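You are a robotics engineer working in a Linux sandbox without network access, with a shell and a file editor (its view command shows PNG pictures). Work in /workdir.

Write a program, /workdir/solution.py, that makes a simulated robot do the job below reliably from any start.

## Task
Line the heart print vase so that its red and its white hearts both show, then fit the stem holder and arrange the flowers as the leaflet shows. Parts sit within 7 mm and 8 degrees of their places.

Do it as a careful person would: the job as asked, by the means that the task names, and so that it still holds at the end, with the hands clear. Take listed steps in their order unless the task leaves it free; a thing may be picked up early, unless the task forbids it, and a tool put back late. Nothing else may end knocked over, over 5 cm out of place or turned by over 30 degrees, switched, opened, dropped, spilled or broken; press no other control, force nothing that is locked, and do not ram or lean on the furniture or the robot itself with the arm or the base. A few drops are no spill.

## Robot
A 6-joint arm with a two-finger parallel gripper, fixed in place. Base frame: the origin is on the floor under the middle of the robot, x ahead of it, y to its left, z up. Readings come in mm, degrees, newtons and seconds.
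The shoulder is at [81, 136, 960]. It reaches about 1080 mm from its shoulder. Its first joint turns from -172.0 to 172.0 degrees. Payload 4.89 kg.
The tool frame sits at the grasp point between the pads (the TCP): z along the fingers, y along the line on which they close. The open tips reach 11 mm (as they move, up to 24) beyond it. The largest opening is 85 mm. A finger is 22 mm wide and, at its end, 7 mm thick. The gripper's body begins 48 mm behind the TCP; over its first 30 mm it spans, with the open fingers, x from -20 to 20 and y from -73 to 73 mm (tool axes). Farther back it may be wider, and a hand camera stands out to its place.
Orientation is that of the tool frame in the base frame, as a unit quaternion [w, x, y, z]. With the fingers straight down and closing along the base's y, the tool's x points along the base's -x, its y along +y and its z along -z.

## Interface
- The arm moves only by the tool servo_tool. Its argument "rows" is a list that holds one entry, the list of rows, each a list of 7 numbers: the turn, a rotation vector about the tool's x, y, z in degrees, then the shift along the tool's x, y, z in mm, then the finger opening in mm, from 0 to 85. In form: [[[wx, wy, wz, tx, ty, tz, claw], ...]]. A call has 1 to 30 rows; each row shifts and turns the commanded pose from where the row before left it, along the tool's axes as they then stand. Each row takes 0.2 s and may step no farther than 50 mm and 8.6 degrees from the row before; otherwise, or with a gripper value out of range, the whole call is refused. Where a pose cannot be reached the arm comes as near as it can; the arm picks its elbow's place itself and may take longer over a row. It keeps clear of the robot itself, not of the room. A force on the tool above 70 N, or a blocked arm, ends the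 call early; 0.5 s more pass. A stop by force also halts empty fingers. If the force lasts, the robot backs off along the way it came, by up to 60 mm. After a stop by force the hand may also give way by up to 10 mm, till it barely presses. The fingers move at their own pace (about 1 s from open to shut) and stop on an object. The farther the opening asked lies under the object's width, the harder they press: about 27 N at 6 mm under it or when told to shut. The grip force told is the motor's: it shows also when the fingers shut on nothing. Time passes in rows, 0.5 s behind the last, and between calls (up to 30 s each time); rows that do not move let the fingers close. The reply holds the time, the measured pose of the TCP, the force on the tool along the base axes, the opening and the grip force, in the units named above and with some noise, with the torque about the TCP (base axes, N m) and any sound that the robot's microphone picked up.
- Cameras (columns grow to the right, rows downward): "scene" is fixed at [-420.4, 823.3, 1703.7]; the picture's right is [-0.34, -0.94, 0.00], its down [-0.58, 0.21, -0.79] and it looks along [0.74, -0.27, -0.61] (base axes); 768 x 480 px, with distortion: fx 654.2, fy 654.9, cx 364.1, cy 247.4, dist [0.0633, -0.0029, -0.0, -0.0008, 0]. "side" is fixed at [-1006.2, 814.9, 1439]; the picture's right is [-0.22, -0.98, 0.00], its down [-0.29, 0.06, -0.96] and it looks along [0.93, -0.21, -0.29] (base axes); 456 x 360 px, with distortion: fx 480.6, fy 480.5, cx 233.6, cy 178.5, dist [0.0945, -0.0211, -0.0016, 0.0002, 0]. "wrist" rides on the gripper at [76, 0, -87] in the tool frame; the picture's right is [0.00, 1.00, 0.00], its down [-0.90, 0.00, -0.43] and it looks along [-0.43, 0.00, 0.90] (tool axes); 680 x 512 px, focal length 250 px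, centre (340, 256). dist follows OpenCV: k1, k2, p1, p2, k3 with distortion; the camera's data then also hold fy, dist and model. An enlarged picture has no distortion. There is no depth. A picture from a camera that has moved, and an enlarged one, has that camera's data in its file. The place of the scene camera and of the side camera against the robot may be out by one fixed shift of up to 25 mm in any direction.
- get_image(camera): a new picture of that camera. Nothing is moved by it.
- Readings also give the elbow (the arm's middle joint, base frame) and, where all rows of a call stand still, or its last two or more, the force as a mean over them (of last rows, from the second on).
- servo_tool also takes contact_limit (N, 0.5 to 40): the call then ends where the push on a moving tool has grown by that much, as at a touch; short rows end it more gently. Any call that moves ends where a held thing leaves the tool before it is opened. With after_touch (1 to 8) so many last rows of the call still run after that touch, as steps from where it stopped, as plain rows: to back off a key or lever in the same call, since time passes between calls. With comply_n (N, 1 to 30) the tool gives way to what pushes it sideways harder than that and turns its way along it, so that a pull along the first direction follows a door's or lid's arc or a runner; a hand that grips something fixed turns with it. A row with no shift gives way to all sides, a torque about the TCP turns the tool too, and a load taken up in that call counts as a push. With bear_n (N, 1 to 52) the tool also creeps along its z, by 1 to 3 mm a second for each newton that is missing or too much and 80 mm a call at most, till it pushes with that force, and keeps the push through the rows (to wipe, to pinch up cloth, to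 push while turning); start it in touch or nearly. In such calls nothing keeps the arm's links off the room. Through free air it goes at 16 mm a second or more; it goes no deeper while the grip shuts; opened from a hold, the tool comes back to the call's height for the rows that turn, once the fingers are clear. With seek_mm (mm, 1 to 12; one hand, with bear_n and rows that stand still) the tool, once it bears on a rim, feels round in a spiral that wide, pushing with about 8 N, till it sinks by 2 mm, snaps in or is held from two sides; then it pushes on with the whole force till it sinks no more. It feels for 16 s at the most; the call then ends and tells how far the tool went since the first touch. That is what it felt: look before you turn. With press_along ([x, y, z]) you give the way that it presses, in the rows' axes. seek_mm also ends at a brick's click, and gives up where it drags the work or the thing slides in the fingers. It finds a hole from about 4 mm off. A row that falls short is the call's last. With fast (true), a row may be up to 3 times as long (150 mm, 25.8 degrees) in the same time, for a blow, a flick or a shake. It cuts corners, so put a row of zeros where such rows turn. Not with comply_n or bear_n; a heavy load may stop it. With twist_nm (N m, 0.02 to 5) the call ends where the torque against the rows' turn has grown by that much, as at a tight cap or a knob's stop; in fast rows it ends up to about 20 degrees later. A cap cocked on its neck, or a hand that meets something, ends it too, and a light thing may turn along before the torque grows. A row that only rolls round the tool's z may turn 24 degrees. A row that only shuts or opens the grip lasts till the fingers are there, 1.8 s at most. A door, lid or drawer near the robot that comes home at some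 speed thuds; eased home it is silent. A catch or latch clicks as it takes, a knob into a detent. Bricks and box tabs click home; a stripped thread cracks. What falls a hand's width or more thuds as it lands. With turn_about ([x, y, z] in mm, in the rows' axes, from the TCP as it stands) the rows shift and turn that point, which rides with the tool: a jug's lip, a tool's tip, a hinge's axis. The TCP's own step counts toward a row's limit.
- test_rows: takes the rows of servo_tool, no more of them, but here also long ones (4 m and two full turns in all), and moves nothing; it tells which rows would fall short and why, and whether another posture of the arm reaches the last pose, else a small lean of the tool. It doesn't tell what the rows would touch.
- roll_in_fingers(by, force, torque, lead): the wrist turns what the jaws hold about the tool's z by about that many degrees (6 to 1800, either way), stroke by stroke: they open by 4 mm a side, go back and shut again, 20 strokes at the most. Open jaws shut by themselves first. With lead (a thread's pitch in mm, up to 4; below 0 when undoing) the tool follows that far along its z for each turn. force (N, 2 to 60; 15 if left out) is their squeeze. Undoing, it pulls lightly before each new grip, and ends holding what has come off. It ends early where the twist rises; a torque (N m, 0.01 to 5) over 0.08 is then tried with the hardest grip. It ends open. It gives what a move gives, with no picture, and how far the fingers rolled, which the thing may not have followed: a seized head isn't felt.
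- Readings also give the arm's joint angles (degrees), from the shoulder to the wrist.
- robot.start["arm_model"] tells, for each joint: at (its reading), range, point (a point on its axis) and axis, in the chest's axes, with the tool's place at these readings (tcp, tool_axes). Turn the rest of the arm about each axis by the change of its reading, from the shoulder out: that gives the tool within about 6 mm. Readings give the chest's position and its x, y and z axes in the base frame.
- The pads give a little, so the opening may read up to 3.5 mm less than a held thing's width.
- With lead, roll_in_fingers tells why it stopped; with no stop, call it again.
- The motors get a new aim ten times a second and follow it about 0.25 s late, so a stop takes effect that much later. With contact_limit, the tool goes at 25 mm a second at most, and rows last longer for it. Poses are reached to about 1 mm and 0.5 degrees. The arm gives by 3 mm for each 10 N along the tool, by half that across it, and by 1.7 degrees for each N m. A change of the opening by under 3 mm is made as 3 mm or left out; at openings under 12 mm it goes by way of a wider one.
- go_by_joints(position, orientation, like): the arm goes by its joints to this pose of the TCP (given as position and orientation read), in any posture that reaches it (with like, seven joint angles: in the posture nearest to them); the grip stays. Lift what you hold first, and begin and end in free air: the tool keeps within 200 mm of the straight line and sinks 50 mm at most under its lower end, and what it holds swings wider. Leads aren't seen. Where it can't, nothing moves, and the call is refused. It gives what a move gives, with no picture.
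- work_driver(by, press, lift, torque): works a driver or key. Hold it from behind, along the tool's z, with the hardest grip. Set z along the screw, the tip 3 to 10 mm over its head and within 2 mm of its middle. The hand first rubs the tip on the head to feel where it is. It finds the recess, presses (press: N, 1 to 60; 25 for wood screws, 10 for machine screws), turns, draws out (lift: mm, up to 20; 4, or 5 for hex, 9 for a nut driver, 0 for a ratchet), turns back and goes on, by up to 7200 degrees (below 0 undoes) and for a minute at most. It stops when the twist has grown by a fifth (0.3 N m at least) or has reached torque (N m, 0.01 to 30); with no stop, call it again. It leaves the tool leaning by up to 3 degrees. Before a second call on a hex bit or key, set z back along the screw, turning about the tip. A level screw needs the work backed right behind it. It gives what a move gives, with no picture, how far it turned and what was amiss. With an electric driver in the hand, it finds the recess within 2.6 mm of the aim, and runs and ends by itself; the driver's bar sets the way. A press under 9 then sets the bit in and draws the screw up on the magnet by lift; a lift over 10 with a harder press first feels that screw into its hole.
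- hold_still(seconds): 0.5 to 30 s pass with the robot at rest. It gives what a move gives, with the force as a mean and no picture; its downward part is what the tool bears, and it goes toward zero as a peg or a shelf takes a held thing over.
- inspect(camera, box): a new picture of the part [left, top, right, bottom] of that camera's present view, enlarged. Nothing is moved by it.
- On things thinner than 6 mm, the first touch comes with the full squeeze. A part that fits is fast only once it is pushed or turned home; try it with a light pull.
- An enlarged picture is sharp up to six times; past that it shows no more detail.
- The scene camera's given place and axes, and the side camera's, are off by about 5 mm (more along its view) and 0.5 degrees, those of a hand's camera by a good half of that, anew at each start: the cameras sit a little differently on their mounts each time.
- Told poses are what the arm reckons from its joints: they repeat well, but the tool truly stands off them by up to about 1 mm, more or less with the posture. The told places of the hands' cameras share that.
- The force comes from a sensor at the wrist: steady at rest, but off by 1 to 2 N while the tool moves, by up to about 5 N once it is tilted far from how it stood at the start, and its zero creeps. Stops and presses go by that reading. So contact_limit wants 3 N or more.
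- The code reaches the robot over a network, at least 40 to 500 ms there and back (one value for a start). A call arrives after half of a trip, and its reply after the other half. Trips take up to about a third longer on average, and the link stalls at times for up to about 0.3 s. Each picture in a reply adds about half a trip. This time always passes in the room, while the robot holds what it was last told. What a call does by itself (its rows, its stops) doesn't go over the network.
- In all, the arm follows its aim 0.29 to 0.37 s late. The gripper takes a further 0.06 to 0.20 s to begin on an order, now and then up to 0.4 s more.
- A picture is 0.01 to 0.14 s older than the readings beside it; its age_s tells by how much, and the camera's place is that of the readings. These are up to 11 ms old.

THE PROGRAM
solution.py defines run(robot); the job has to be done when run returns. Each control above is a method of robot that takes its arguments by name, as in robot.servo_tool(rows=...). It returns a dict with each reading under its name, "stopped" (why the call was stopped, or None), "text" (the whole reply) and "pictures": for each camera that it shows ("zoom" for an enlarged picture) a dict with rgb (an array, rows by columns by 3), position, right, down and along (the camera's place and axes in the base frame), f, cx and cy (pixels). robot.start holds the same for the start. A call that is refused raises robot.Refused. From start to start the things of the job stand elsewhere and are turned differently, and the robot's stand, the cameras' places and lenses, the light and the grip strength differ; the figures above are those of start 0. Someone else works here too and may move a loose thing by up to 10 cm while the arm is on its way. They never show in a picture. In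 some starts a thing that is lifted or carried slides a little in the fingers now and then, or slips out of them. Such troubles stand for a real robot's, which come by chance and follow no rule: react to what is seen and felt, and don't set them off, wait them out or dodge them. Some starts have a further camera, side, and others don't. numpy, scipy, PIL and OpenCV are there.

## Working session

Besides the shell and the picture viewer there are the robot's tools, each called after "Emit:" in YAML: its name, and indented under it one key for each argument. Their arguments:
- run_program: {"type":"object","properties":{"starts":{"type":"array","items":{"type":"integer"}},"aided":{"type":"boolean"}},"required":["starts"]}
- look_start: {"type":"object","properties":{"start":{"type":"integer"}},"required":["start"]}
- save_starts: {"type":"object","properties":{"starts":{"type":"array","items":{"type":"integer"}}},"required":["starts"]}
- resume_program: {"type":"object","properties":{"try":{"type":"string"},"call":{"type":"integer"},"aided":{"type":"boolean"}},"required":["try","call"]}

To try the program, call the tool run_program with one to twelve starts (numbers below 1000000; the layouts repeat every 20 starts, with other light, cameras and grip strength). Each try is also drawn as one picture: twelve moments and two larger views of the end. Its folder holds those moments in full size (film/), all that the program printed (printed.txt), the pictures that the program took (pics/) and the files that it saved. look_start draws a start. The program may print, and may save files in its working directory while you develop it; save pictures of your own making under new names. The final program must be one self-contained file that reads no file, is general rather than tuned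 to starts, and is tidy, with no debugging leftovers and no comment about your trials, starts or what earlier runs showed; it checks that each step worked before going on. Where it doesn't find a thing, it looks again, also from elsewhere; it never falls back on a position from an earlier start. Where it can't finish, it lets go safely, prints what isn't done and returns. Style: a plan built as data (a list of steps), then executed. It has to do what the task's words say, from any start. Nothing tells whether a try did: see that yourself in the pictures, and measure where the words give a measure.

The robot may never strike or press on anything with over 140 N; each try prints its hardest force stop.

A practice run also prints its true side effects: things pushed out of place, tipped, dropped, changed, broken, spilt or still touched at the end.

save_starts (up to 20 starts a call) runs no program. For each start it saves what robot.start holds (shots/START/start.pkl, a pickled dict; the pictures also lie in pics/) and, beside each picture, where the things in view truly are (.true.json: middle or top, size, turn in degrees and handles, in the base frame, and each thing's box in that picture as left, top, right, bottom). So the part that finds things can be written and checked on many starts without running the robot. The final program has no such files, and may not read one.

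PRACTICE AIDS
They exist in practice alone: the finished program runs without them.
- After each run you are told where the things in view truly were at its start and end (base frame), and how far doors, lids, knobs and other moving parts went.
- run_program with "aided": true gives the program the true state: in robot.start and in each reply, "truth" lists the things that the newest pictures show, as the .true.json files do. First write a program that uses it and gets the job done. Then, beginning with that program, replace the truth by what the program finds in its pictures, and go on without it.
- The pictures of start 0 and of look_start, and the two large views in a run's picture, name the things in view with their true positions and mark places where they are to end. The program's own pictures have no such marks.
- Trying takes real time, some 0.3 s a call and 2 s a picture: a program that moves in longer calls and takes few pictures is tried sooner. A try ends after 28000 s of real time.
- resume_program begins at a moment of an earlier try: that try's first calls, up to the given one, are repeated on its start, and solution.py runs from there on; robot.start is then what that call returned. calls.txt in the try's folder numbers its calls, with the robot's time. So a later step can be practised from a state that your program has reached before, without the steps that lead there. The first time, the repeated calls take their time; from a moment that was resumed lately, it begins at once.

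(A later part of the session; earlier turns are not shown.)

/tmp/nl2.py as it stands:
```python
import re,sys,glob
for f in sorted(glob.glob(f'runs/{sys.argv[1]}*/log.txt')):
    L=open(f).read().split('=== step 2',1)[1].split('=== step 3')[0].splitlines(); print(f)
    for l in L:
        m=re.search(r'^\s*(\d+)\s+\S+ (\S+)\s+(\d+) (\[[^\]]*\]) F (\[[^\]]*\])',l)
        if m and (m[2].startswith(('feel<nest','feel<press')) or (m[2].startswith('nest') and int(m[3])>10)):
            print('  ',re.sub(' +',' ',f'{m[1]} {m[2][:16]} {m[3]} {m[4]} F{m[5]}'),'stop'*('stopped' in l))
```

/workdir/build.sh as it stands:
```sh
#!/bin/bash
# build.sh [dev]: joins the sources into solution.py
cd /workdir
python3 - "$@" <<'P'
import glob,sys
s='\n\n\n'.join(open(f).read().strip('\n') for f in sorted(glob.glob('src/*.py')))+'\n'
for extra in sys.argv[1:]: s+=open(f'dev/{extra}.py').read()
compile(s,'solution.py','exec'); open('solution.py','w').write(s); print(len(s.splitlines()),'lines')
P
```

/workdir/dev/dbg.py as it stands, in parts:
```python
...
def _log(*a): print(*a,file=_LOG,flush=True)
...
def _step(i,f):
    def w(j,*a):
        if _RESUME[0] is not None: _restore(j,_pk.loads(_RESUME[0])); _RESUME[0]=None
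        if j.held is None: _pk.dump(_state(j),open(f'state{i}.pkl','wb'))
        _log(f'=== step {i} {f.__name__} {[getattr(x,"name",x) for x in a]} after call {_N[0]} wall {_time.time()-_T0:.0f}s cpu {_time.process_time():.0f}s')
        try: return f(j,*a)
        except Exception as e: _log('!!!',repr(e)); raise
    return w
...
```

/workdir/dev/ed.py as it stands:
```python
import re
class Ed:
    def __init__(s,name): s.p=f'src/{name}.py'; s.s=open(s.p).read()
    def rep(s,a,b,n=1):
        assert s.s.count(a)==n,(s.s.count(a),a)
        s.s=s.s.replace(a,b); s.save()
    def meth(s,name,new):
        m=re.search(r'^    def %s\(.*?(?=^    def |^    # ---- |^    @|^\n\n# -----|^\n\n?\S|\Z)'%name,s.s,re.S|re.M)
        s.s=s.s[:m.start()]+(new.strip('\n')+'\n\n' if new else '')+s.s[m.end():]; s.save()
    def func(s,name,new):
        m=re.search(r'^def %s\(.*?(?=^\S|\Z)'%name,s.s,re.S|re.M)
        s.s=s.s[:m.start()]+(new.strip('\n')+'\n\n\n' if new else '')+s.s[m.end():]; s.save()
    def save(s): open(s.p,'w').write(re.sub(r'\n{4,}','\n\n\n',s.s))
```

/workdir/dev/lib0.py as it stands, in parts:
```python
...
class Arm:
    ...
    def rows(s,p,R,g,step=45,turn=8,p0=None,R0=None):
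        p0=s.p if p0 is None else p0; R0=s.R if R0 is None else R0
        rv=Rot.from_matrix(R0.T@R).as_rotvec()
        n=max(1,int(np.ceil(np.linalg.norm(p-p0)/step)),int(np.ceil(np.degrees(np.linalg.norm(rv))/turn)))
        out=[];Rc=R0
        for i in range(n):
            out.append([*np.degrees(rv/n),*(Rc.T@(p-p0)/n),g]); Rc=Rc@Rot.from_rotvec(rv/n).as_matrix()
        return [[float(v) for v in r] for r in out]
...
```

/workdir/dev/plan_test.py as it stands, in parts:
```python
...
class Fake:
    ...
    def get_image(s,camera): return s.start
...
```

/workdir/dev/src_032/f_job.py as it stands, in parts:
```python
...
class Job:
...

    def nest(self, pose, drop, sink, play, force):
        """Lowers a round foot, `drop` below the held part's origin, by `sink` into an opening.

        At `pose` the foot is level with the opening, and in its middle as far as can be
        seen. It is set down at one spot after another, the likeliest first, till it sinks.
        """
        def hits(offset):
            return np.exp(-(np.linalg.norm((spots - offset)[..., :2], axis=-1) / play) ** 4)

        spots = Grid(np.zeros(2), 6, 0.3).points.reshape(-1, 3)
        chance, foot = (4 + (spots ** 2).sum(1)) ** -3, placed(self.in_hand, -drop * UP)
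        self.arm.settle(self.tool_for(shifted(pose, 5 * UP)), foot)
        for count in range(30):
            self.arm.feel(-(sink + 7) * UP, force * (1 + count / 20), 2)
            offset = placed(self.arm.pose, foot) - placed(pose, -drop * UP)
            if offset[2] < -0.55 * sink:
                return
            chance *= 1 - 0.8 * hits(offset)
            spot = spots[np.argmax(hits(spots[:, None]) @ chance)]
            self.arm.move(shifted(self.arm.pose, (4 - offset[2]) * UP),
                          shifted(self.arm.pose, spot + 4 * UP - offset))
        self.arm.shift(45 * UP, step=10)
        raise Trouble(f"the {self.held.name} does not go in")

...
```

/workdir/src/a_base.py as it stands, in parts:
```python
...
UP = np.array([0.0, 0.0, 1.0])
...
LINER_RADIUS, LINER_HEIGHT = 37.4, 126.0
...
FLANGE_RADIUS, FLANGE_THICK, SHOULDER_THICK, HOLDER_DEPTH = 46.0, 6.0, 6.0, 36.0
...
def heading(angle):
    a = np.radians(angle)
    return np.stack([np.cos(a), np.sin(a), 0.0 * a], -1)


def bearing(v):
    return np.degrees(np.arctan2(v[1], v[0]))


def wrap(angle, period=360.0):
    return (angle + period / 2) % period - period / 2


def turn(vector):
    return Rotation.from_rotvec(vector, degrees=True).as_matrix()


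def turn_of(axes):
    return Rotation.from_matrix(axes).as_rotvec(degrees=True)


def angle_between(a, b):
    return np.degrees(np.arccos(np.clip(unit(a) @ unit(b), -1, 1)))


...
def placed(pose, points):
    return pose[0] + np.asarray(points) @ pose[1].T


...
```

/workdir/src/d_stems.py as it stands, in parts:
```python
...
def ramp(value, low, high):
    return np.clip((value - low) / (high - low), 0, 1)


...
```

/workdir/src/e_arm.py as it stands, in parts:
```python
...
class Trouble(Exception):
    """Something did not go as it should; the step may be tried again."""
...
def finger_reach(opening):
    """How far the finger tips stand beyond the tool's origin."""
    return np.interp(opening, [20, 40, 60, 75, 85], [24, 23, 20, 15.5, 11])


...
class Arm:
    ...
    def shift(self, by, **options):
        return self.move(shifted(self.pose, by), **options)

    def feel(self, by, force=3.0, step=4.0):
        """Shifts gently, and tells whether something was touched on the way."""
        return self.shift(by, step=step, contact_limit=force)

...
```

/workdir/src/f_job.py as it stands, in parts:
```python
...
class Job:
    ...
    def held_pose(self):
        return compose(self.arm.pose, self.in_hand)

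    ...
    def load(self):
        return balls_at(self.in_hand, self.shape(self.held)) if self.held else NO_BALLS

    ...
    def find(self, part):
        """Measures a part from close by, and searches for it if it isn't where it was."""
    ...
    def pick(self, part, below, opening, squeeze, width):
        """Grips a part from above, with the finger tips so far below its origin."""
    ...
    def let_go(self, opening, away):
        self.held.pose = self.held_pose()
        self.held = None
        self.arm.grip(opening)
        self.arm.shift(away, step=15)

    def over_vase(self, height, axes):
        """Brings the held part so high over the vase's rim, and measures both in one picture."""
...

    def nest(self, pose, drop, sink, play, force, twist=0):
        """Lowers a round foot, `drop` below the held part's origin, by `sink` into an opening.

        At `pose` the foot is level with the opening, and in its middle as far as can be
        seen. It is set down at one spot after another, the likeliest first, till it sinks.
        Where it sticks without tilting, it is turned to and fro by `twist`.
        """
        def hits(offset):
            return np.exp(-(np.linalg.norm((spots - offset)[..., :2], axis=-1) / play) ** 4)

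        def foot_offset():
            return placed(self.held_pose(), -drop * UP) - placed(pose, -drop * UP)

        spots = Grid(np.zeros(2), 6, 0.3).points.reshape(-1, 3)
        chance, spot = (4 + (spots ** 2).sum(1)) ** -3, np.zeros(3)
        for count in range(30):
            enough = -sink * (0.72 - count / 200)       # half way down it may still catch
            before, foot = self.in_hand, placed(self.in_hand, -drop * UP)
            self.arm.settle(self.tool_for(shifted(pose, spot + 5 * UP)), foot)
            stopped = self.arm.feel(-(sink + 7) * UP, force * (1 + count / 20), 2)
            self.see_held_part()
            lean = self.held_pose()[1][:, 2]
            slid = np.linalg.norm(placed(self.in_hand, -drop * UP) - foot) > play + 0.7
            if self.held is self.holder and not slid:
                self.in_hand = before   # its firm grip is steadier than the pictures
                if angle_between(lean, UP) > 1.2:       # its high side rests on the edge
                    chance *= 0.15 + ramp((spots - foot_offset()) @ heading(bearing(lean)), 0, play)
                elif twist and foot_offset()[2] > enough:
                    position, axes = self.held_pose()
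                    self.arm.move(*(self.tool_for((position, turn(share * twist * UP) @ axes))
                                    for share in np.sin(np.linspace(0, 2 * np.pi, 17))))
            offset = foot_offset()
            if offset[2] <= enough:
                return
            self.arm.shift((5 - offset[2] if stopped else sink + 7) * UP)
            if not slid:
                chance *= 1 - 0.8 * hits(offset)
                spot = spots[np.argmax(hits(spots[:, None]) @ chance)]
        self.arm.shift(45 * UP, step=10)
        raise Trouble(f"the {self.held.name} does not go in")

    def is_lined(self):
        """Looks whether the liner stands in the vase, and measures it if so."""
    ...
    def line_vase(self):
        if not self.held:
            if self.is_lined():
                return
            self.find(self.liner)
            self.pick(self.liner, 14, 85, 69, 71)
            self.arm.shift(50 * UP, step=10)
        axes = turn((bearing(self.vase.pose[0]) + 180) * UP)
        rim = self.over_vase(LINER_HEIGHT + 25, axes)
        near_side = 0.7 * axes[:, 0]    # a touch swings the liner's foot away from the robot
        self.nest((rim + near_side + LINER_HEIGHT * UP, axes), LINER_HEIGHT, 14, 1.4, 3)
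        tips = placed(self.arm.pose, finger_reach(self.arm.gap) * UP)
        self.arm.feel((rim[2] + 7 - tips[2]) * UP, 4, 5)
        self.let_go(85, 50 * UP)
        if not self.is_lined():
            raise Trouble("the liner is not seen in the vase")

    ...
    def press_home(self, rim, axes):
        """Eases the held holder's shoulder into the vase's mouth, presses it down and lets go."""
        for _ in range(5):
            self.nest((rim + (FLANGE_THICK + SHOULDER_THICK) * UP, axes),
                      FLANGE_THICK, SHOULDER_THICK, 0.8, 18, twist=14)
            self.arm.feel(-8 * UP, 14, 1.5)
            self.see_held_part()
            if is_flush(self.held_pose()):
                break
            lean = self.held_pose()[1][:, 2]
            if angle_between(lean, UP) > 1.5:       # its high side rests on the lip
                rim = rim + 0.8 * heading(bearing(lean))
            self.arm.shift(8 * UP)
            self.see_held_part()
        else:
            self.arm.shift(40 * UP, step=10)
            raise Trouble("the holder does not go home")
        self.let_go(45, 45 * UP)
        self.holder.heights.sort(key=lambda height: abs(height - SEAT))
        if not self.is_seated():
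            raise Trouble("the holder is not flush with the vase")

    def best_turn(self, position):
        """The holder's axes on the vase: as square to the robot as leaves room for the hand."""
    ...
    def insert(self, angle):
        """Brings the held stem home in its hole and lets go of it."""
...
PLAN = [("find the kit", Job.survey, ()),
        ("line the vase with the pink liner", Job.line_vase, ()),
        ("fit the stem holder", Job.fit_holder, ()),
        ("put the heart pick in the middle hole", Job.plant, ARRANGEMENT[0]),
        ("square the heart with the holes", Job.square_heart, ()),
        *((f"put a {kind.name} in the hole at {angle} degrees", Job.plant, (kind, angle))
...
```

```bash
cd /workdir && cat > /tmp/ly2.py <<'E'
import pickle,glob,sys,numpy as np,re
for r in sys.argv[1:]:
    A=pickle.load(open(f'runs/{r}/truths.pkl','rb')); last=None; print(r)
    for n,T in A:
        d={t['name'].split()[-1]:t for t in T if 'centre' in t and t['name'] in('pink card liner','stem holder','heart print vase')}
        if len(d)==3 and 900<d['holder']['centre'][2]<925:
            s=' | '.join(f"{k[0]} {np.array(t['centre']).astype(int)} y{t['yaw']:.0f} t{t['tilt']}" for k,t in d.items())
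            if s!=last: print('  ',n,s)
            last=s
E
python3 /tmp/ly2.py 065_start161 065_start141 | head -70; python3 -c "
import pickle;A=pickle.load(open('runs/065_start141/truths.pkl','rb'))
for t in A[-1][1][:3]: print(t)"
```

```text
065_start161
   62 v [534 692 833] y30 t0 | l [533 693 835] y-49 t0 | h [534 693 915] y-38 t0
   65 v [534 692 833] y30 t0 | l [534 693 836] y-49 t0 | h [535 692 915] y-38 t0
   66 v [534 692 833] y30 t0 | l [534 693 836] y-49 t1 | h [534 692 903] y-38 t0
   68 v [534 692 833] y30 t0 | l [534 693 836] y-49 t0 | h [534 692 912] y-38 t0
   70 v [534 692 833] y30 t0 | l [534 693 836] y-49 t0 | h [535 691 914] y-35 t0
   71 v [534 692 833] y30 t0 | l [534 693 836] y-49 t1 | h [535 692 903] y-35 t0
   73 v [534 692 833] y30 t0 | l [534 693 836] y-49 t0 | h [535 691 912] y-35 t0
   74 v [534 692 833] y30 t0 | l [534 693 836] y-49 t0 | h [535 692 912] y-35 t0
   75 v [534 692 833] y30 t0 | l [533 693 835] y-48 t0 | h [534 692 915] y-32 t0
   76 v [534 692 833] y30 t0 | l [534 693 836] y-48 t0 | h [535 692 914] y-32 t0
   77 v [534 692 833] y30 t0 | l [534 693 836] y-49 t1 | h [535 692 907] y-32 t2
   79 v [534 692 833] y30 t0 | l [535 693 836] y-50 t0 | h [535 691 909] y-32 t2
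   81 v [534 692 833] y30 t0 | l [534 693 836] y-50 t0 | h [535 691 915] y-29 t0
   82 v [534 692 833] y30 t0 | l [535 693 836] y-50 t0 | h [535 692 903] y-29 t0
   84 v [534 692 833] y30 t0 | l [535 693 835] y-50 t0 | h [535 692 912] y-29 t0
   86 v [534 692 833] y30 t0 | l [535 693 835] y-50 t0 | h [534 692 914] y-26 t0
   87 v [534 692 833] y30 t0 | l [535 693 835] y-50 t0 | h [535 693 916] y-26 t0
   88 v [534 692 833] y30 t0 | l [535 693 835] y-50 t0 | h [535 691 914] y-26 t0
   89 v [535 692 833] y30 t0 | l [535 693 836] y-50 t1 | h [536 691 908] y-26 t1
   90 v [535 692 833] y30 t0 | l [535 693 836] y-50 t0 | h [536 691 908] y-26 t1
   91 v [534 692 833] y30 t0 | l [535 693 836] y-50 t0 | h [535 692 908] y-26 t1
   93 v [534 692 833] y30 t0 | l [535 693 835] y-50 t0 | h [535 692 915] y-23 t0
   94 v [534 692 833] y30 t0 | l [535 693 835] y-50 t0 | h [534 692 914] y-23 t0
   96 v [534 692 833] y30 t0 | l [534 693 836] y-50 t0 | h [535 692 903] y-23 t0
   98 v [534 692 833] y30 t0 | l [535 693 835] y-50 t0 | h [535 692 912] y-23 t0
   100 v [534 692 833] y30 t0 | l [535 693 835] y-50 t0 | h [535 692 914] y-20 t0
   101 v [534 692 833] y30 t0 | l [534 693 836] y-50 t0 | h [534 692 903] y-20 t0
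   103 v [534 692 833] y30 t0 | l [534 693 835] y-50 t0 | h [535 692 912] y-20 t0
   105 v [534 692 833] y30 t0 | l [534 693 835] y-50 t0 | h [534 692 914] y-17 t0
   106 v [534 692 833] y30 t0 | l [534 693 836] y-50 t0 | h [534 692 903] y-17 t0
   108 v [534 692 833] y30 t0 | l [535 693 835] y-50 t0 | h [534 692 912] y-17 t0
   110 v [534 692 833] y30 t0 | l [535 693 835] y-50 t0 | h [535 692 914] y-14 t1
   111 v [534 692 833] y30 t0 | l [535 693 836] y-50 t0 | h [535 693 904] y-14 t0
   113 v [534 692 833] y30 t0 | l [535 693 835] y-50 t0 | h [535 692 912] y-14 t1
   115 v [534 692 833] y30 t0 | l [535 693 835] y-50 t0 | h [534 692 915] y-62 t0
   116 v [534 692 833] y30 t0 | l [535 693 835] y-50 t0 | h [534 692 914] y-62 t0
   117 v [534 692 833] y30 t0 | l [535 693 836] y-50 t0 | h [534 692 903] y-62 t0
   119 v [534 692 833] y30 t0 | l [535 693 835] y-50 t0 | h [534 692 911] y-62 t0
   121 v [534 692 833] y30 t0 | l [535 693 835] y-50 t0 | h [534 692 915] y-59 t0
   122 v [534 692 833] y30 t0 | l [535 693 835] y-50 t0 | h [534 692 914] y-59 t0
   123 v [534 692 833] y30 t0 | l [534 693 836] y-50 t0 | h [534 692 903] y-59 t0
   125 v [534 692 833] y30 t0 | l [535 693 835] y-50 t0 | h [534 692 912] y-59 t0
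   127 v [534 692 833] y30 t0 | l [535 693 835] y-50 t0 | h [534 692 915] y-56 t0
   128 v [534 692 833] y30 t0 | l [535 693 835] y-50 t0 | h [534 693 914] y-56 t0
   129 v [534 692 833] y30 t0 | l [535 693 835] y-50 t0 | h [534 692 915] y-56 t0
   130 v [534 692 833] y30 t0 | l [534 693 836] y-50 t0 | h [534 692 903] y-56 t0
   132 v [534 692 833] y30 t0 | l [535 693 835] y-50 t0 | h [534 692 913] y-56 t0
   134 v [534 692 833] y30 t0 | l [535 693 835] y-50 t0 | h [534 692 914] y-52 t0
   135 v [534 692 833] y30 t0 | l [535 693 835] y-50 t0 | h [534 692 915] y-52 t0
   136 v [534 692 833] y30 t0 | l [535 693 835] y-50 t0 | h [535 693 903] y-52 t0
   138 v [534 692 833] y30 t0 | l [535 693 835] y-50 t0 | h [535 692 914] y-52 t0
   140 v [534 692 833] y30 t0 | l [535 693 835] y-50 t0 | h [534 693 914] y-50 t0
   141 v [534 692 833] y30 t0 | l [535 693 835] y-50 t0 | h [534 692 914] y-50 t0
   142 v [534 692 833] y30 t0 | l [534 693 835] y-50 t0 | h [534 692 903] y-50 t0
   144 v [534 692 833] y30 t0 | l [535 693 835] y-50 t0 | h [534 692 912] y-50 t0
   145 v [534 692 833] y30 t0 | l [535 693 835] y-50 t0 | h [534 692 913] y-50 t0
   146 v [534 692 833] y30 t0 | l [535 693 835] y-50 t0 | h [534 692 915] y-47 t0
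   147 v [534 692 833] y30 t0 | l [535 693 835] y-50 t0 | h [534 692 913] y-47 t0
   148 v [534 692 833] y30 t0 | l [534 693 836] y-50 t0 | h [534 691 914] y-47 t0
   149 v [534 692 833] y30 t0 | l [534 693 835] y-50 t0 | h [535 692 914] y-47 t0
   150 v [535 692 833] y30 t0 | l [534 693 836] y-50 t0 | h [535 692 903] y-47 t0
   152 v [534 692 833] y30 t0 | l [534 693 835] y-50 t0 | h [534 692 911] y-47 t0
   154 v [534 692 833] y30 t0 | l [534 693 836] y-50 t0 | h [535 691 915] y-44 t0
   155 v [534 692 833] y30 t0 | l [534 693 835] y-50 t0 | h [534 693 914] y-44 t0
   157 v [534 692 833] y30 t0 | l [534 693 835] y-50 t0 | h [535 693 903] y-44 t0
   159 v [534 692 833] y30 t0 | l [534 693 835] y-50 t0 | h [535 692 912] y-44 t0
   160 v [534 692 833] y30 t0 | l [534 693 835] y-50 t0 | h [535 693 912] y-44 t0
   161 v [534 692 833] y30 t0 | l [534 693 836] y-50 t0 | h [534 691 915] y-40 t0
   162 v [534 692 833] y30 t0 | l [534 693 835] y-50 t0 | h [534 691 915] y-40 t0
{'name': 'heart print vase', 'centre': [534.0, 692.0, 833.0], 'size': [85.0, 85.0, 146.0], 'yaw': 30.0, 'tilt': 0, 'foot_top_z': [760.0, 906.0]}
{'name': 'pink card liner', 'centre': [535.0, 692.0, 836.0], 'size': [75.0, 75.0, 127.0], 'yaw': -51.0, 'tilt': 0, 'foot_top_z': [772.0, 900.0]}
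{'name': 'stem holder', 'centre': [535.0, 692.0, 909.0], 'size': [92.0, 92.0, 56.0], 'yaw': -38.0, 'tilt': 0, 'foot_top_z': [880.0, 937.0]}
```

```bash
cd /workdir && python3 /tmp/ly2.py 065_start141 | grep -vE "h \[[0-9 ]+ 91[1-9]\]" | sed 's/v \[\(.*\) 833\] y\([0-9-]*\) t0/\1 \2/' | head -40; cat dev/x_scan.py
```

```text
065_start141
   53 535 692 30 | l [533 693 836] y-48 t1 | h [533 690 924] y-38 t1
   54 535 692 30 | l [533 693 836] y-48 t1 | h [534 690 924] y-38 t1
   57 535 692 30 | l [533 693 836] y-48 t0 | h [533 691 924] y-38 t1
   62 535 692 30 | l [533 693 836] y-48 t0 | h [533 692 923] y-42 t2
   67 535 692 30 | l [533 693 835] y-48 t0 | h [535 692 923] y-33 t1
   68 535 692 30 | l [533 693 836] y-48 t0 | h [535 692 923] y-33 t1
   81 535 692 30 | l [534 693 836] y-48 t1 | h [534 693 909] y-38 t1
   83 535 692 30 | l [534 693 836] y-48 t1 | h [534 692 909] y-38 t1
   84 535 692 30 | l [533 693 836] y-48 t1 | h [534 692 909] y-38 t1
   87 535 692 30 | l [533 693 836] y-45 t1 | h [534 693 909] y-35 t0
   89 535 692 30 | l [534 693 836] y-45 t1 | h [535 693 909] y-35 t0
   93 535 692 30 | l [533 693 836] y-41 t1 | h [534 692 909] y-32 t0
   100 535 692 30 | l [534 693 836] y-39 t1 | h [535 692 909] y-29 t1
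   107 535 692 30 | l [533 692 836] y-37 t1 | h [534 692 909] y-26 t1
   109 535 692 30 | l [534 692 836] y-37 t1 | h [534 692 909] y-26 t0
   113 535 692 30 | l [534 691 836] y-35 t0 | h [534 691 909] y-22 t0
   115 535 692 30 | l [534 692 836] y-35 t0 | h [534 692 909] y-22 t0
   116 535 692 30 | l [534 691 836] y-35 t0 | h [534 692 909] y-22 t0
   121 535 692 30 | l [535 693 836] y-33 t0 | h [535 693 908] y-20 t0
   123 535 692 30 | l [535 693 836] y-33 t0 | h [534 692 909] y-20 t0
   127 535 692 30 | l [535 693 836] y-30 t0 | h [535 693 908] y-16 t0
   128 535 692 30 | l [535 693 836] y-30 t0 | h [535 692 908] y-16 t0
   129 535 692 30 | l [535 693 836] y-30 t0 | h [535 692 908] y-17 t0
   133 535 692 30 | l [535 692 835] y-27 t0 | h [535 692 908] y-14 t0
   135 535 692 30 | l [535 692 836] y-27 t0 | h [535 692 908] y-14 t0
   139 535 692 30 | l [534 692 835] y-75 t0 | h [534 692 908] y-61 t0
   141 535 692 30 | l [534 692 836] y-75 t0 | h [533 692 909] y-61 t0
   145 535 692 30 | l [536 692 836] y-72 t0 | h [535 692 909] y-59 t0
   147 535 692 30 | l [535 692 836] y-72 t1 | h [534 692 909] y-59 t0
   148 535 692 30 | l [535 692 836] y-72 t1 | h [535 692 909] y-59 t0
   151 535 692 30 | l [535 692 835] y-69 t0 | h [535 692 908] y-55 t0
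   152 535 692 30 | l [535 692 836] y-69 t0 | h [535 692 908] y-55 t0
   153 535 692 30 | l [534 692 836] y-69 t1 | h [533 693 909] y-55 t0
   157 535 692 30 | l [536 692 836] y-66 t1 | h [535 692 909] y-53 t0
   159 535 692 30 | l [535 692 836] y-66 t1 | h [535 692 909] y-53 t0
   163 535 692 30 | l [535 692 835] y-63 t0 | h [535 692 908] y-50 t0
   165 535 692 30 | l [534 692 836] y-63 t1 | h [534 692 909] y-50 t0
   169 534 692 30 | l [536 692 836] y-60 t0 | h [536 692 908] y-47 t0
   170 534 692 30 | l [536 692 836] y-60 t0 | h [535 692 908] y-47 t0

PLAN=PLAN[:3]
def _p(self,rim,axes):
    pose=(rim + (FLANGE_THICK + SHOULDER_THICK) * UP, axes)
    for yaw in [*range(0,25,3),*range(-24,1,3)]:
        p=(pose[0],turn(yaw*UP)@axes)
        self.see_held_part()
        self.arm.settle(self.tool_for(shifted(p,5*UP)),placed(self.in_hand,-6*UP))
        self.arm.feel(-13*UP,18,2)
        self.see_held_part(); s=self.held_pose()
        t=[_true(n)[0] for n in('holder','vase','pink card')]
        _log('EXP',yaw,'seen',s[0]-pose[0],'tilt',s[1][:2,2]*57.3,'true off',np.subtract(t[0][0],t[1][0])[:2],'rel',t[0][1]-t[1][1],'vase',t[1][1],'liner rel',t[0][1]-t[2][1])
        self.arm.shift((5-(s[0]-pose[0])[2])*UP)
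Job.press_home=_p
```

```bash
cd /workdir && python3 - <<'E'
import sys; sys.path.insert(0,'dev')
from ed import Ed
e=Ed('f_job')
e.rep("def nest(self, pose, drop, sink, play, force, twist=0):","def nest(self, pose, drop, sink, play, force):")
e.rep("        Where it sticks without tilting, it is turned to and fro by `twist`.\n","")
e.rep('''        def foot_offset():
            return placed(self.held_pose(), -drop * UP) - placed(pose, -drop * UP)

''','')
e.rep("            enough = -sink * (0.72 - count / 200)       # half way down it may still catch\n","")
a=e.s.index("            if self.held is self.holder and not slid:"); b=e.s.index("        self.arm.shift(45 * UP, step=10)\n        raise Trouble(f\"the {self.held.name} does not go in")
e.s=e.s[:a]+'''            firm = self.held is self.holder and not slid
            if firm:
                self.in_hand = before   # its grip is steadier than the pictures
            offset = placed(self.held_pose(), -drop * UP) - placed(pose, -drop * UP)
            if offset[2] < -sink * (0.72 - count / 200):    # half way down it may still catch
                return
            self.arm.shift((5 - offset[2] if stopped else sink + 7) * UP)
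            if firm and angle_between(lean, UP) > 1.2:      # its high side rests on the edge
                chance *= 0.15 + ramp((spots - offset) @ heading(bearing(lean)), 0, play)
            if not slid:
                chance *= 1 - 0.8 * hits(offset)
                spot = spots[np.argmax(hits(spots[:, None]) @ chance)]
'''+e.s[b:]; e.save()
e.rep("0.8, 18, twist=14)","0.8, 13)")
E
cat > dev/x_yaw.py <<'E'

def _lv(self):
    if not self.held:
        if self.is_lined(): return
        self.find(self.liner)
        self.pick(self.liner, 14, 85, 69, 71)
        self.arm.shift(50 * UP, step=10)
    yaw=bearing(self.vase.pose[0]) + 180
    ht=turn_of(self.best_turn(self.vase.pose[0] + FLANGE_THICK * UP) @ self.holder.pose[1].T)[2]
    d=wrap(ht-(yaw-bearing(self.liner.pose[1][:,0])),22.5); _log('DYAW',ht,d)
    axes = turn((yaw+d) * UP)
    rim = self.over_vase(LINER_HEIGHT + 25, axes)
    near_side = 0.7 * axes[:, 0]
    self.nest((rim + near_side + LINER_HEIGHT * UP, axes), LINER_HEIGHT, 14, 1.4, 3)
    tips = placed(self.arm.pose, finger_reach(self.arm.gap) * UP)
    self.arm.feel((rim[2] + 7 - tips[2]) * UP, 4, 5)
    self.let_go(85, 50 * UP)
    if not self.is_lined():
        raise Trouble("the liner is not seen in the vase")
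PLAN[1]=(PLAN[1][0],_step(1,_lv),())
E
./build.sh dbg x_three x_yaw
```

```text
1935 lines
```

Emit:
run_program:
  starts: [141,130,145]
  aided: true

```text
start 141: the program ran to its end; ended at 122 s after 81 calls; force stops 0; side effects: none; picture: runs/068_start141/film.png
truly, at the start (base frame, mm): heart print vase middle [535.0, 692.0, 833.0], turned 30.0 degrees; pink card liner middle [404.0, 818.0, 831.0], turned -45.0 degrees; stem holder middle [329.0, 743.0, 796.0], turned -45.0 degrees; heart pick middle [709.0, 531.0, 864.0], turned -60.0 degrees; red rose middle [670.0, 597.0, 848.0], turned -60.0 degrees; white rosebud middle [563.0, 532.0, 831.0], turned -60.0 degrees; red rose middle [745.0, 466.0, 848.0], turned -60.0 degrees; pink rosebud middle [601.0, 470.0, 831.0], turned -60.0 degrees; red rose middle [617.0, 566.0, 848.0], turned -60.0 degrees; white rosebud middle [638.0, 405.0, 831.0], turned -60.0 degrees; red rose middle [691.0, 435.0, 848.0], turned -60.0 degrees; pink rosebud middle [653.0, 500.0, 831.0], turned -60.0 degrees
truly, at the end (base frame, mm): heart print vase middle [535.0, 692.0, 833.0], turned 30.0 degrees; pink card liner middle [534.0, 692.0, 836.0], turned -39.0 degrees; stem holder middle [534.0, 692.0, 904.0], turned -38.0 degrees; heart pick middle [709.0, 531.0, 864.0], turned -60.0 degrees; red rose middle [670.0, 597.0, 848.0], turned -60.0 degrees; white rosebud middle [563.0, 532.0, 831.0], turned -60.0 degrees; red rose middle [745.0, 466.0, 848.0], turned -60.0 degrees; pink rosebud middle [601.0, 470.0, 831.0], turned -60.0 degrees; red rose middle [617.0, 566.0, 848.0], turned -60.0 degrees; white rosebud middle [638.0, 405.0, 831.0], turned -60.0 degrees; red rose middle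 [691.0, 435.0, 848.0], turned -60.0 degrees; pink rosebud middle [653.0, 500.0, 831.0], turned -60.0 degrees; leaflet middle [771.0, 700.0, 893.0], turned -45.0 degrees; stem block middle [654.0, 500.0, 780.0], turned -60.0 degrees; liner board middle [322.0, 824.0, 764.0], turned -45.0 degrees; red card liner middle [240.0, 829.0, 831.0], turned -45.0 degrees
All done.

start 130: the program ran to its end; ended at 114 s after 65 calls; force stops 0; side effects: none; picture: runs/068_start130/film.png
truly, at the start (base frame, mm): heart print vase middle [481.0, 692.0, 833.0], turned 22.0 degrees; pink card liner middle [394.0, 807.0, 831.0], turned -49.0 degrees; stem holder middle [314.0, 737.0, 796.0], turned -49.0 degrees; heart pick middle [678.0, 538.0, 864.0], turned -31.0 degrees; red rose middle [612.0, 577.0, 847.0], turned -31.0 degrees; white rosebud middle [549.0, 470.0, 831.0], turned -31.0 degrees; red rose middle [740.0, 500.0, 847.0], turned -31.0 degrees; pink rosebud middle [612.0, 433.0, 831.0], turned -31.0 degrees; red rose middle [580.0, 525.0, 848.0], turned -31.0 degrees; white rosebud middle [676.0, 394.0, 831.0], turned -31.0 degrees; red rose middle [708.0, 446.0, 848.0], turned -31.0 degrees; pink rosebud middle [643.0, 484.0, 831.0], turned -31.0 degrees
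truly, at the end (base frame, mm): heart print vase middle [481.0, 692.0, 833.0], turned 22.0 degrees; pink card liner middle [482.0, 691.0, 836.0], turned -54.0 degrees; stem holder middle [481.0, 691.0, 903.0], turned -34.0 degrees; heart pick middle [678.0, 538.0, 864.0], turned -31.0 degrees; red rose middle [612.0, 577.0, 847.0], turned -31.0 degrees; white rosebud middle [549.0, 470.0, 831.0], turned -31.0 degrees; red rose middle [740.0, 500.0, 847.0], turned -31.0 degrees; pink rosebud middle [612.0, 433.0, 831.0], turned -31.0 degrees; red rose middle [580.0, 525.0, 848.0], turned -31.0 degrees; white rosebud middle [676.0, 394.0, 831.0], turned -31.0 degrees; red rose middle [708.0, 446.0, 848.0], turned -31.0 degrees; pink rosebud middle [643.0, 484.0, 831.0], turned -31.0 degrees; red card liner middle [231.0, 830.0, 831.0], turned -49.0 degrees; liner board middle [313.0, 818.0, 764.0], turned -49.0 degrees; white card liner middle [313.0, 900.0, 831.0], turned -49.0 degrees; leaflet middle [751.0, 706.0, 893.0], turned -44.0 degrees
All done.

start 145: the program ran to its end; ended at 1269 s after 1014 calls; force stops 0; side effects: none; picture: runs/068_start145/film.png
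truly, at the start (base frame, mm): heart print vase middle [533.0, 653.0, 833.0], turned 39.0 degrees; pink card liner middle [416.0, 848.0, 831.0], turned -38.0 degrees; stem holder middle [350.0, 765.0, 796.0], turned -38.0 degrees; heart pick middle [703.0, 546.0, 864.0], turned -40.0 degrees; red rose middle [644.0, 594.0, 847.0], turned -40.0 degrees; white rosebud middle [565.0, 498.0, 831.0], turned -40.0 degrees; red rose middle [760.0, 498.0, 847.0], turned -40.0 degrees; pink rosebud middle [622.0, 451.0, 830.0], turned -40.0 degrees; red rose middle [605.0, 548.0, 848.0], turned -40.0 degrees; white rosebud middle [679.0, 403.0, 831.0], turned -40.0 degrees; red rose middle [718.0, 449.0, 848.0], turned -40.0 degrees; pink rosebud middle [661.0, 498.0, 831.0], turned -40.0 degrees; red card liner middle [252.0, 841.0, 831.0], turned -38.0 degrees
truly, at the end (base frame, mm): heart print vase middle [535.0, 636.0, 833.0], turned 30.0 degrees; pink card liner middle [533.0, 638.0, 835.0], turned -40.0 degrees; stem holder middle [350.0, 764.0, 796.0], turned -38.0 degrees; heart pick middle [703.0, 546.0, 864.0], turned -40.0 degrees; red rose middle [644.0, 594.0, 847.0], turned -40.0 degrees; white rosebud middle [565.0, 498.0, 831.0], turned -40.0 degrees; red rose middle [760.0, 498.0, 847.0], turned -40.0 degrees; pink rosebud middle [622.0, 451.0, 830.0], turned -40.0 degrees; red rose middle [605.0, 548.0, 848.0], turned -40.0 degrees; white rosebud middle [679.0, 403.0, 831.0], turned -40.0 degrees; red rose middle [718.0, 449.0, 848.0], turned -40.0 degrees; pink rosebud middle [661.0, 498.0, 831.0], turned -40.0 degrees; red card liner middle [252.0, 841.0, 831.0], turned -38.0 degrees; liner board middle [334.0, 845.0, 764.0], turned -38.0 degrees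; white card liner middle [319.0, 926.0, 831.0], turned -38.0 degrees; teaspoon middle [605.0, 951.0, 767.0], turned 47.0 degrees
Trying to fit the stem holder: the stem holder does not go in.
Trying to fit the stem holder: the stem holder does not go in.
Trying to fit the stem holder: the stem holder does not go in.
Trying to fit the stem holder: the stem holder does not go in.
Trying to fit the stem holder: the stem holder does not go in.
Trying to fit the stem holder: the stem holder does not go in.
Not done: fit the stem holder
```

```bash
cd /workdir && python3 /tmp/nl2.py 068 | head -60; grep -n "=== step" runs/068_start145/log.txt
```

```text
runs/068_start130/log.txt
   55 feel<nest<fit_ho 10 [479. 682. 950.3] F[-0.8 -0.1 0.7] 
   58 feel<nest<press_ 7 [478.1 682.8 940.5] F[0.2 1. 4.5] 
   60 feel<press_home< 6 [478.1 682.7 940.5] F[-0.1 0.5 2.2] stop
runs/068_start141/log.txt
   57 feel<nest<fit_ho 10 [529. 682.5 959.9] F[-0.4 -0.1 1. ] stop
   61 feel<nest<fit_ho 10 [529.3 683.4 959.7] F[ 0.1 -0.1 0.6] stop
   67 feel<nest<fit_ho 10 [529.2 684. 959.5] F[0. 0.3 0.4] stop
   71 feel<nest<fit_ho 10 [528.4 684.7 949.9] F[-0.5 0. -0.3] 
   74 feel<nest<press_ 7 [530.3 683.5 940.3] F[-0.8 -1.3 4.2] 
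   76 feel<press_home< 6 [530.1 683.3 939.9] F[-1.6 -1.3 17.2] 
runs/068_start145/log.txt
   61 feel<nest<fit_ho 10 [527.9 643.6 951. ] F[-1.2 0.6 -0.6] 
   66 feel<nest<press_ 7 [528.5 644.4 943.3] F[-2.2 0.6 6.9] 
   70 feel<nest<press_ 7 [528.6 643.6 943.4] F[-2.7 -0.3 8.4] 
   74 feel<nest<press_ 7 [528.5 643.3 943. ] F[-2.2 0.6 7.5] 
   79 feel<nest<press_ 7 [527.8 644.2 943.2] F[-1. 1.5 7.6] 
   85 feel<nest<press_ 7 [529.1 645. 943.3] F[-2.8 0.2 8.4] 
   90 feel<nest<press_ 7 [529. 643.6 943. ] F[-3.1 -1.8 10.7] 
   96 feel<nest<press_ 7 [528.6 642.6 942.5] F[-3. 0.5 11. ] 
   101 feel<nest<press_ 7 [528.2 643.6 942.4] F[-2.3 -2.3 9.5] 
   106 feel<nest<press_ 7 [527.6 641.9 941.6] F[-2. 0.5 9.2] 
   111 feel<nest<press_ 7 [526.7 641.4 942.8] F[-1.7 2. 10.6] 
   115 feel<nest<press_ 7 [527.2 640.8 943.8] F[-2.2 2.1 11.9] 
   120 feel<nest<press_ 7 [526.6 640.7 943.5] F[-2.3 1.4 11.6] 
   124 feel<nest<press_ 7 [527.8 640.2 943.3] F[-2.1 0.3 11.8] 
   129 feel<nest<press_ 7 [526.1 641.7 943.5] F[-2. 0.6 12. ] 
   133 feel<nest<press_ 7 [525.7 641.3 943.5] F[-1.2 1.8 12. ] 
   137 feel<nest<press_ 7 [527.3 639.9 943.6] F[-3.1 1.2 12. ] 
   141 feel<nest<press_ 7 [526.2 640.3 943.4] F[-0.5 1.7 11.7] 
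   146 feel<nest<press_ 7 [524.8 640.7 943.5] F[ 0.4 0.2 12.7] 
   150 feel<nest<press_ 7 [528.8 638.8 943.5] F[-4.1 -0.1 11.2] 
   154 feel<nest<press_ 7 [527. 640. 942.9] F[-1.2 1.2 11.1] 
   160 feel<nest<press_ 7 [525.3 641.9 943.7] F[-2.2 -1.9 13.1] 
   164 feel<nest<press_ 7 [527.7 640.4 944.3] F[-4.6 0.9 12.7] 
   167 feel<nest<press_ 7 [527.6 640.3 943.9] F[-3.4 1.5 11.1] 
   172 feel<nest<press_ 7 [526.8 639. 943.4] F[-2.7 0.4 11. ] 
   176 feel<nest<press_ 7 [528.7 639.9 943.2] F[-2.9 -1. 11.2] 
   181 feel<nest<press_ 7 [525.5 639.6 943.4] F[-1.8 1.2 11.7] 
   185 feel<nest<press_ 7 [524.9 641.9 943.4] F[-2.2 1.3 12. ] 
   190 feel<nest<press_ 7 [528.1 639.1 942. ] F[-3.9 1.4 9.7] 
   196 feel<nest<press_ 7 [524.4 641.6 943.7] F[-1.4 -2.3 13.5] 
   200 feel<nest<press_ 7 [525.8 638.5 943.3] F[-2.2 0.5 11.6] 
   211 feel<nest<fit_ho 10 [527.4 640.9 958.8] F[-1.9 0.4 0.5] stop
   214 feel<nest<fit_ho 10 [526.6 641. 948.3] F[-2.4 0.8 0.3] 
   218 feel<nest<press_ 7 [526.8 640.6 941.9] F[-2.7 0.4 8.4] 
   223 feel<nest<press_ 7 [526.8 639.9 941.9] F[-3.3 1.2 9.2] 
   228 feel<nest<press_ 7 [528.7 640.1 943.4] F[-3.9 0.6 10.9] 
   232 feel<nest<press_ 7 [527.1 639.8 941.6] F[-2.6 -0.3 7.7] 
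   236 feel<nest<press_ 7 [526.6 639.7 941.1] F[-2.1 0. 8.5] 
   240 feel<nest<press_ 7 [526.6 638.1 944.7] F[-1.7 0.5 13. ] 
   244 feel<nest<press_ 7 [525.5 639.9 942.4] F[-2.2 0.4 9.7] 
   248 feel<nest<press_ 7 [526.1 639.1 941.6] F[-2.6 -0.1 9.3] 
   252 feel<nest<press_ 7 [525.1 639.1 942.8] F[-0.6 1.8 9.9] 
   257 feel<nest<press_ 7 [526. 638.3 943.4] F[-3. 1.1 11.7] 
   262 feel<nest<press_ 7 [525.4 637.7 943.5] F[-3. 0. 13.3] 
   266 feel<nest<press_ 7 [524.6 639.1 943.6] F[-2. 1.1 12.1] 
   272 feel<nest<press_ 7 [526.2 636.7 943.5] F[-3.1 0.8 11.4] 
   277 feel<nest<press_ 7 [525.5 637.9 943.5] F[-2. 0.5 12.1] 
   284 feel<nest<press_ 7 [524.2 638.3 943.4] F[-1.2 1.1 11.8] 
2:=== step 0 survey [] after call 1 wall 1s cpu 0s
44:=== step 1 _lv [] after call 15 wall 24s cpu 6s
113:=== step 2 fit_holder [] after call 46 wall 69s cpu 10s
421:=== step 2 fit_holder [] after call 205 wall 386s cpu 26s
710:=== step 2 fit_holder [] after call 356 wall 698s cpu 40s
1010:=== step 2 fit_holder [] after call 510 wall 1071s cpu 55s
1320:=== step 2 fit_holder [] after call 674 wall 1563s cpu 71s
1657:=== step 2 fit_holder [] after call 853 wall 2041s cpu 89s
```

```bash
cd /workdir && sed 's/<925/<990/' /tmp/ly2.py > /tmp/ly3.py; python3 /tmp/ly3.py 068_start145 | head -50
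```

```text
068_start145
   58 v [533 653 833] y39 t0 | l [533 653 835] y-40 t0 | h [533 654 958] y-39 t0
   59 v [533 653 833] y39 t0 | l [533 653 835] y-40 t0 | h [533 654 957] y-39 t0
   60 v [533 653 833] y39 t0 | l [533 653 835] y-40 t0 | h [532 653 932] y-39 t0
   61 v [533 653 833] y39 t0 | l [533 653 836] y-40 t0 | h [532 653 914] y-39 t0
   64 v [533 653 833] y39 t0 | l [533 653 836] y-40 t0 | h [533 652 915] y-39 t0
   65 v [533 653 833] y39 t0 | l [533 654 835] y-40 t0 | h [533 653 915] y-39 t0
   66 v [533 653 833] y39 t0 | l [533 654 835] y-39 t0 | h [533 653 906] y-39 t0
   68 v [533 653 833] y39 t0 | l [533 653 844] y-39 t0 | h [533 653 915] y-39 t1
   69 v [533 653 833] y39 t0 | l [533 652 844] y-39 t0 | h [533 652 915] y-39 t0
   70 v [533 653 833] y39 t0 | l [533 652 836] y-39 t1 | h [533 653 907] y-39 t0
   72 v [533 653 833] y39 t0 | l [532 652 843] y-39 t0 | h [532 652 914] y-39 t0
   73 v [533 653 833] y39 t0 | l [532 652 844] y-39 t0 | h [532 653 915] y-39 t0
   74 v [533 653 833] y39 t0 | l [533 653 835] y-39 t0 | h [533 652 906] y-39 t0
   76 v [533 653 833] y39 t0 | l [533 652 844] y-39 t0 | h [533 652 915] y-39 t1
   77 v [533 653 833] y39 t0 | l [532 652 845] y-39 t0 | h [532 652 916] y-39 t1
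   78 v [533 653 833] y39 t0 | l [532 652 844] y-39 t0 | h [532 652 914] y-39 t1
   79 v [533 653 833] y39 t0 | l [531 652 836] y-39 t0 | h [531 653 907] y-39 t4
   81 v [533 653 833] y39 t0 | l [531 652 836] y-39 t0 | h [530 652 914] y-39 t4
   82 v [533 653 833] y39 t0 | l [532 653 836] y-40 t1 | h [533 653 916] y-39 t4
   83 v [533 653 833] y39 t0 | l [532 652 836] y-39 t1 | h [534 652 915] y-39 t4
   84 v [533 653 833] y39 t0 | l [532 653 836] y-39 t1 | h [533 652 915] y-39 t4
   85 v [533 653 833] y39 t0 | l [532 652 836] y-38 t1 | h [533 653 907] y-39 t5
   87 v [533 653 833] y39 t0 | l [531 652 836] y-39 t0 | h [533 653 914] y-39 t5
   88 v [533 653 833] y39 t0 | l [532 652 836] y-39 t0 | h [534 653 915] y-39 t1
   89 v [533 653 833] y39 t0 | l [532 652 836] y-38 t1 | h [534 654 914] y-39 t1
   90 v [533 653 833] y39 t0 | l [533 653 836] y-38 t1 | h [535 654 907] y-39 t2
   91 v [533 653 833] y39 t0 | l [533 653 836] y-38 t1 | h [535 655 907] y-39 t2
   92 v [533 653 833] y39 t0 | l [533 654 835] y-38 t0 | h [534 654 914] y-39 t2
   94 v [533 653 833] y39 t0 | l [534 654 836] y-38 t1 | h [535 653 915] y-39 t2
   95 v [533 653 833] y39 t0 | l [534 654 836] y-38 t0 | h [534 653 915] y-39 t2
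   96 v [533 653 833] y39 t0 | l [534 654 836] y-38 t0 | h [534 654 907] y-39 t3
   98 v [533 653 833] y39 t0 | l [534 654 835] y-38 t0 | h [534 653 914] y-39 t2
   99 v [533 653 833] y39 t0 | l [534 654 836] y-38 t1 | h [533 655 915] y-39 t2
   100 v [533 653 833] y39 t0 | l [534 654 836] y-38 t0 | h [533 654 914] y-39 t2
   101 v [533 653 833] y39 t0 | l [534 655 836] y-38 t1 | h [534 655 907] y-38 t4
   103 v [533 653 833] y40 t0 | l [533 654 836] y-39 t1 | h [532 656 915] y-38 t4
   104 v [533 653 833] y40 t0 | l [533 653 836] y-40 t1 | h [533 653 915] y-38 t4
   105 v [533 653 833] y40 t0 | l [533 653 836] y-40 t0 | h [533 653 915] y-38 t4
   106 v [533 653 833] y40 t0 | l [533 653 836] y-39 t0 | h [533 653 906] y-38 t4
   108 v [533 653 833] y40 t0 | l [533 653 835] y-39 t0 | h [533 653 914] y-38 t3
   109 v [533 653 833] y40 t0 | l [533 653 835] y-39 t0 | h [532 653 915] y-38 t3
   111 v [533 653 833] y40 t0 | l [533 653 835] y-38 t0 | h [532 653 907] y-38 t3
   113 v [533 653 833] y40 t0 | l [533 653 842] y-38 t0 | h [532 653 914] y-38 t2
   114 v [533 653 833] y40 t0 | l [533 652 843] y-38 t0 | h [532 652 915] y-38 t2
   115 v [533 653 833] y40 t0 | l [533 651 836] y-38 t0 | h [532 651 908] y-38 t0
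   116 v [533 653 833] y40 t0 | l [533 651 836] y-38 t0 | h [532 651 908] y-38 t1
   117 v [533 653 833] y40 t0 | l [532 651 835] y-38 t0 | h [532 651 915] y-38 t1
   118 v [533 653 833] y40 t0 | l [532 652 836] y-37 t0 | h [530 651 915] y-38 t1
   119 v [533 653 833] y40 t0 | l [532 652 835] y-37 t0 | h [531 651 914] y-38 t1Traceback (most recent call last):
  File "/tmp/ly3.py", line 8, in <module>
    if s!=last: print('  ',n,s)
                ~~~~~^^^^^^^^^^
BrokenPipeError: [Errno 32] Broken pipe
```

```bash
cd /workdir && sed -n 62,68p runs/068_start145/calls.txt | cut -c1-150; cat > dev/probe.py <<'E'
import numpy as np
from scipy.spatial.transform import Rotation as R
class P:
    def __init__(s,r): s.r=r; s.l=r.start
    def ax(s):
        w,x,y,z=s.l['orientation']; return R.from_quat([x,y,z,w]).as_matrix()
    def go(s,d=(0,0,0),w=(0,0,0),n=2,g=14,**k):
        A=s.ax(); row=[*(A.T@np.array(w,float)/n),*(A.T@np.array(d,float)/n),g]
        s.l=s.r.servo_tool(rows=[[list(map(float,row))]*n+[[0,0,0,0,0,0,g]]*2],**k)
    def tell(s,tag):
        T=s.r.get_image(camera='wrist')['truth']
        d={t['name'].split()[-1]:t for t in T if 'centre' in t and t['name'] in('pink card liner','stem holder','heart print vase')}
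        print(tag,s.l['position'][2],'F',s.l['force'],' | '.join(f"{k[0]} {np.array(t['centre']).astype(int)} y{t['yaw']:.0f} t{t['tilt']}" for k,t in d.items()),s.l.get('sound') or '')
E
cat dev/probe.py > solution.py; cat >> solution.py <<'E'
def run(r):
    p=P(r); p.tell('start')
    for i in range(10):
        p.go((0,0,-2.5)); p.tell(i)
        if p.l['force'][2]>45: break
E
```

```text
62 97.7 s inspect
63 98.8 s servo_tool
64 99.9 s servo_tool
65 100.9 s servo_tool
66 103.1 s servo_tool
67 103.3 s inspect
68 104.5 s servo_tool
```

Emit:
resume_program:
  try: "068_start145"
  call: 66
  aided: true

```text
start 145: the program ran to its end; ended at 123 s after 21 calls; force stops 0; side effects: stem holder is still touched; picture: runs/069_start145/film.png
truly, at the start (base frame, mm): heart print vase middle [533.0, 653.0, 833.0], turned 39.0 degrees; pink card liner middle [416.0, 848.0, 831.0], turned -38.0 degrees; stem holder middle [350.0, 765.0, 796.0], turned -38.0 degrees; heart pick middle [703.0, 546.0, 864.0], turned -40.0 degrees; red rose middle [644.0, 594.0, 847.0], turned -40.0 degrees; white rosebud middle [565.0, 498.0, 831.0], turned -40.0 degrees; red rose middle [760.0, 498.0, 847.0], turned -40.0 degrees; pink rosebud middle [622.0, 451.0, 830.0], turned -40.0 degrees; red rose middle [605.0, 548.0, 848.0], turned -40.0 degrees; white rosebud middle [679.0, 403.0, 831.0], turned -40.0 degrees; red rose middle [718.0, 449.0, 848.0], turned -40.0 degrees; pink rosebud middle [661.0, 498.0, 831.0], turned -40.0 degrees; red card liner middle [252.0, 841.0, 831.0], turned -38.0 degrees
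truly, at the end (base frame, mm): heart print vase middle [533.0, 653.0, 833.0], turned 39.0 degrees; pink card liner middle [533.0, 653.0, 835.0], turned -39.0 degrees; stem holder middle [533.0, 653.0, 906.0], turned -39.0 degrees; heart pick middle [703.0, 546.0, 864.0], turned -40.0 degrees; red rose middle [644.0, 594.0, 847.0], turned -40.0 degrees; white rosebud middle [565.0, 498.0, 831.0], turned -40.0 degrees; red rose middle [760.0, 498.0, 847.0], turned -40.0 degrees; pink rosebud middle [622.0, 451.0, 830.0], turned -40.0 degrees; red rose middle [605.0, 548.0, 848.0], turned -40.0 degrees; white rosebud middle [679.0, 403.0, 831.0], turned -40.0 degrees; red rose middle [718.0, 449.0, 848.0], turned -40.0 degrees; pink rosebud middle [661.0, 498.0, 831.0], turned -40.0 degrees; stem block middle [662.0, 498.0, 780.0], turned -40.0 degrees; leaflet middle [771.0, 700.0, 893.0], turned -45.0 degrees; liner board middle [334.0, 845.0, 764.0], turned -38.0 degrees; red card liner middle [252.0, 841.0, 831.0], turned -38.0 degrees
start 943.1 F [-2.2, 0.6, 6.9] v [533 653 833] y39 t0 | l [533 654 835] y-39 t0 | h [533 653 906] y-39 t0 
0 942.6 F [-1.5, 1.7, 9.7] v [533 653 833] y39 t0 | l [533 654 835] y-39 t0 | h [533 654 906] y-39 t2 
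1 942.5 F [-2.2, 0.8, 13.8] v [533 653 833] y39 t0 | l [533 654 835] y-39 t0 | h [533 654 906] y-39 t2 
2 942.4 F [-1.1, 3.1, 18.7] v [533 653 833] y39 t0 | l [533 654 835] y-39 t0 | h [533 654 906] y-39 t2 
3 941.4 F [-2.0, -0.3, 20.5] v [533 653 833] y39 t0 | l [533 654 835] y-39 t0 | h [533 654 906] y-39 t2 
4 941.4 F [-2.3, -0.8, 25.7] v [533 653 833] y39 t0 | l [533 654 835] y-39 t0 | h [533 654 906] y-39 t2 
5 941.3 F [-2.5, 1.6, 28.9] v [533 653 833] y39 t0 | l [533 654 835] y-39 t0 | h [533 654 906] y-39 t2 
6 941.3 F [-2.8, -1.0, 32.3] v [533 653 833] y39 t0 | l [533 654 835] y-39 t0 | h [533 654 906] y-39 t2 
7 941.2 F [-2.9, 1.7, 37.7] v [533 653 833] y39 t0 | l [533 653 835] y-39 t0 | h [533 654 906] y-39 t2 
8 941.2 F [-3.1, 1.6, 41.2] v [533 653 833] y39 t0 | l [533 653 835] y-39 t0 | h [533 653 906] y-39 t1 
9 941.1 F [-3.6, 1.2, 46.2] v [533 653 833] y39 t0 | l [533 653 835] y-39 t0 | h [533 653 906] y-39 t1
```

```bash
cd /workdir && cat >> dev/probe.py <<'E'
    def rock(s,ws,below=15,g=14):
        A=s.ax(); c=24*A[:,2]-np.array([0,0,7.3+below]); rows=[]; at=(np.zeros(3),A)
        for w in ws:
            Q=R.from_rotvec(w,degrees=True).as_matrix(); nx=(c-Q@c,Q@A)
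            rows.append([*R.from_matrix(at[1].T@nx[1]).as_rotvec(degrees=True),*(at[1].T@(nx[0]-at[0])),g]); at=nx
        s.l=s.r.servo_tool(rows=[[list(map(float,x)) for x in rows]])
E
cat dev/probe.py > solution.py; cat >> solution.py <<'E'
def run(r):
    p=P(r); p.tell('start')
    p.go((0,0,-6)); p.tell('press')
    y=p.ax()[:,1]; x=np.cross(y,[0,0,1])
    for amp in (1,1.5,2,2,3,3):
        p.rock([amp*np.sin(t)*x for t in np.linspace(0,4*np.pi,17)[1:]]); p.tell(f'x{amp}')
    p.go((0,0,6)); p.tell('up')
E
```

```text
(no output)
```

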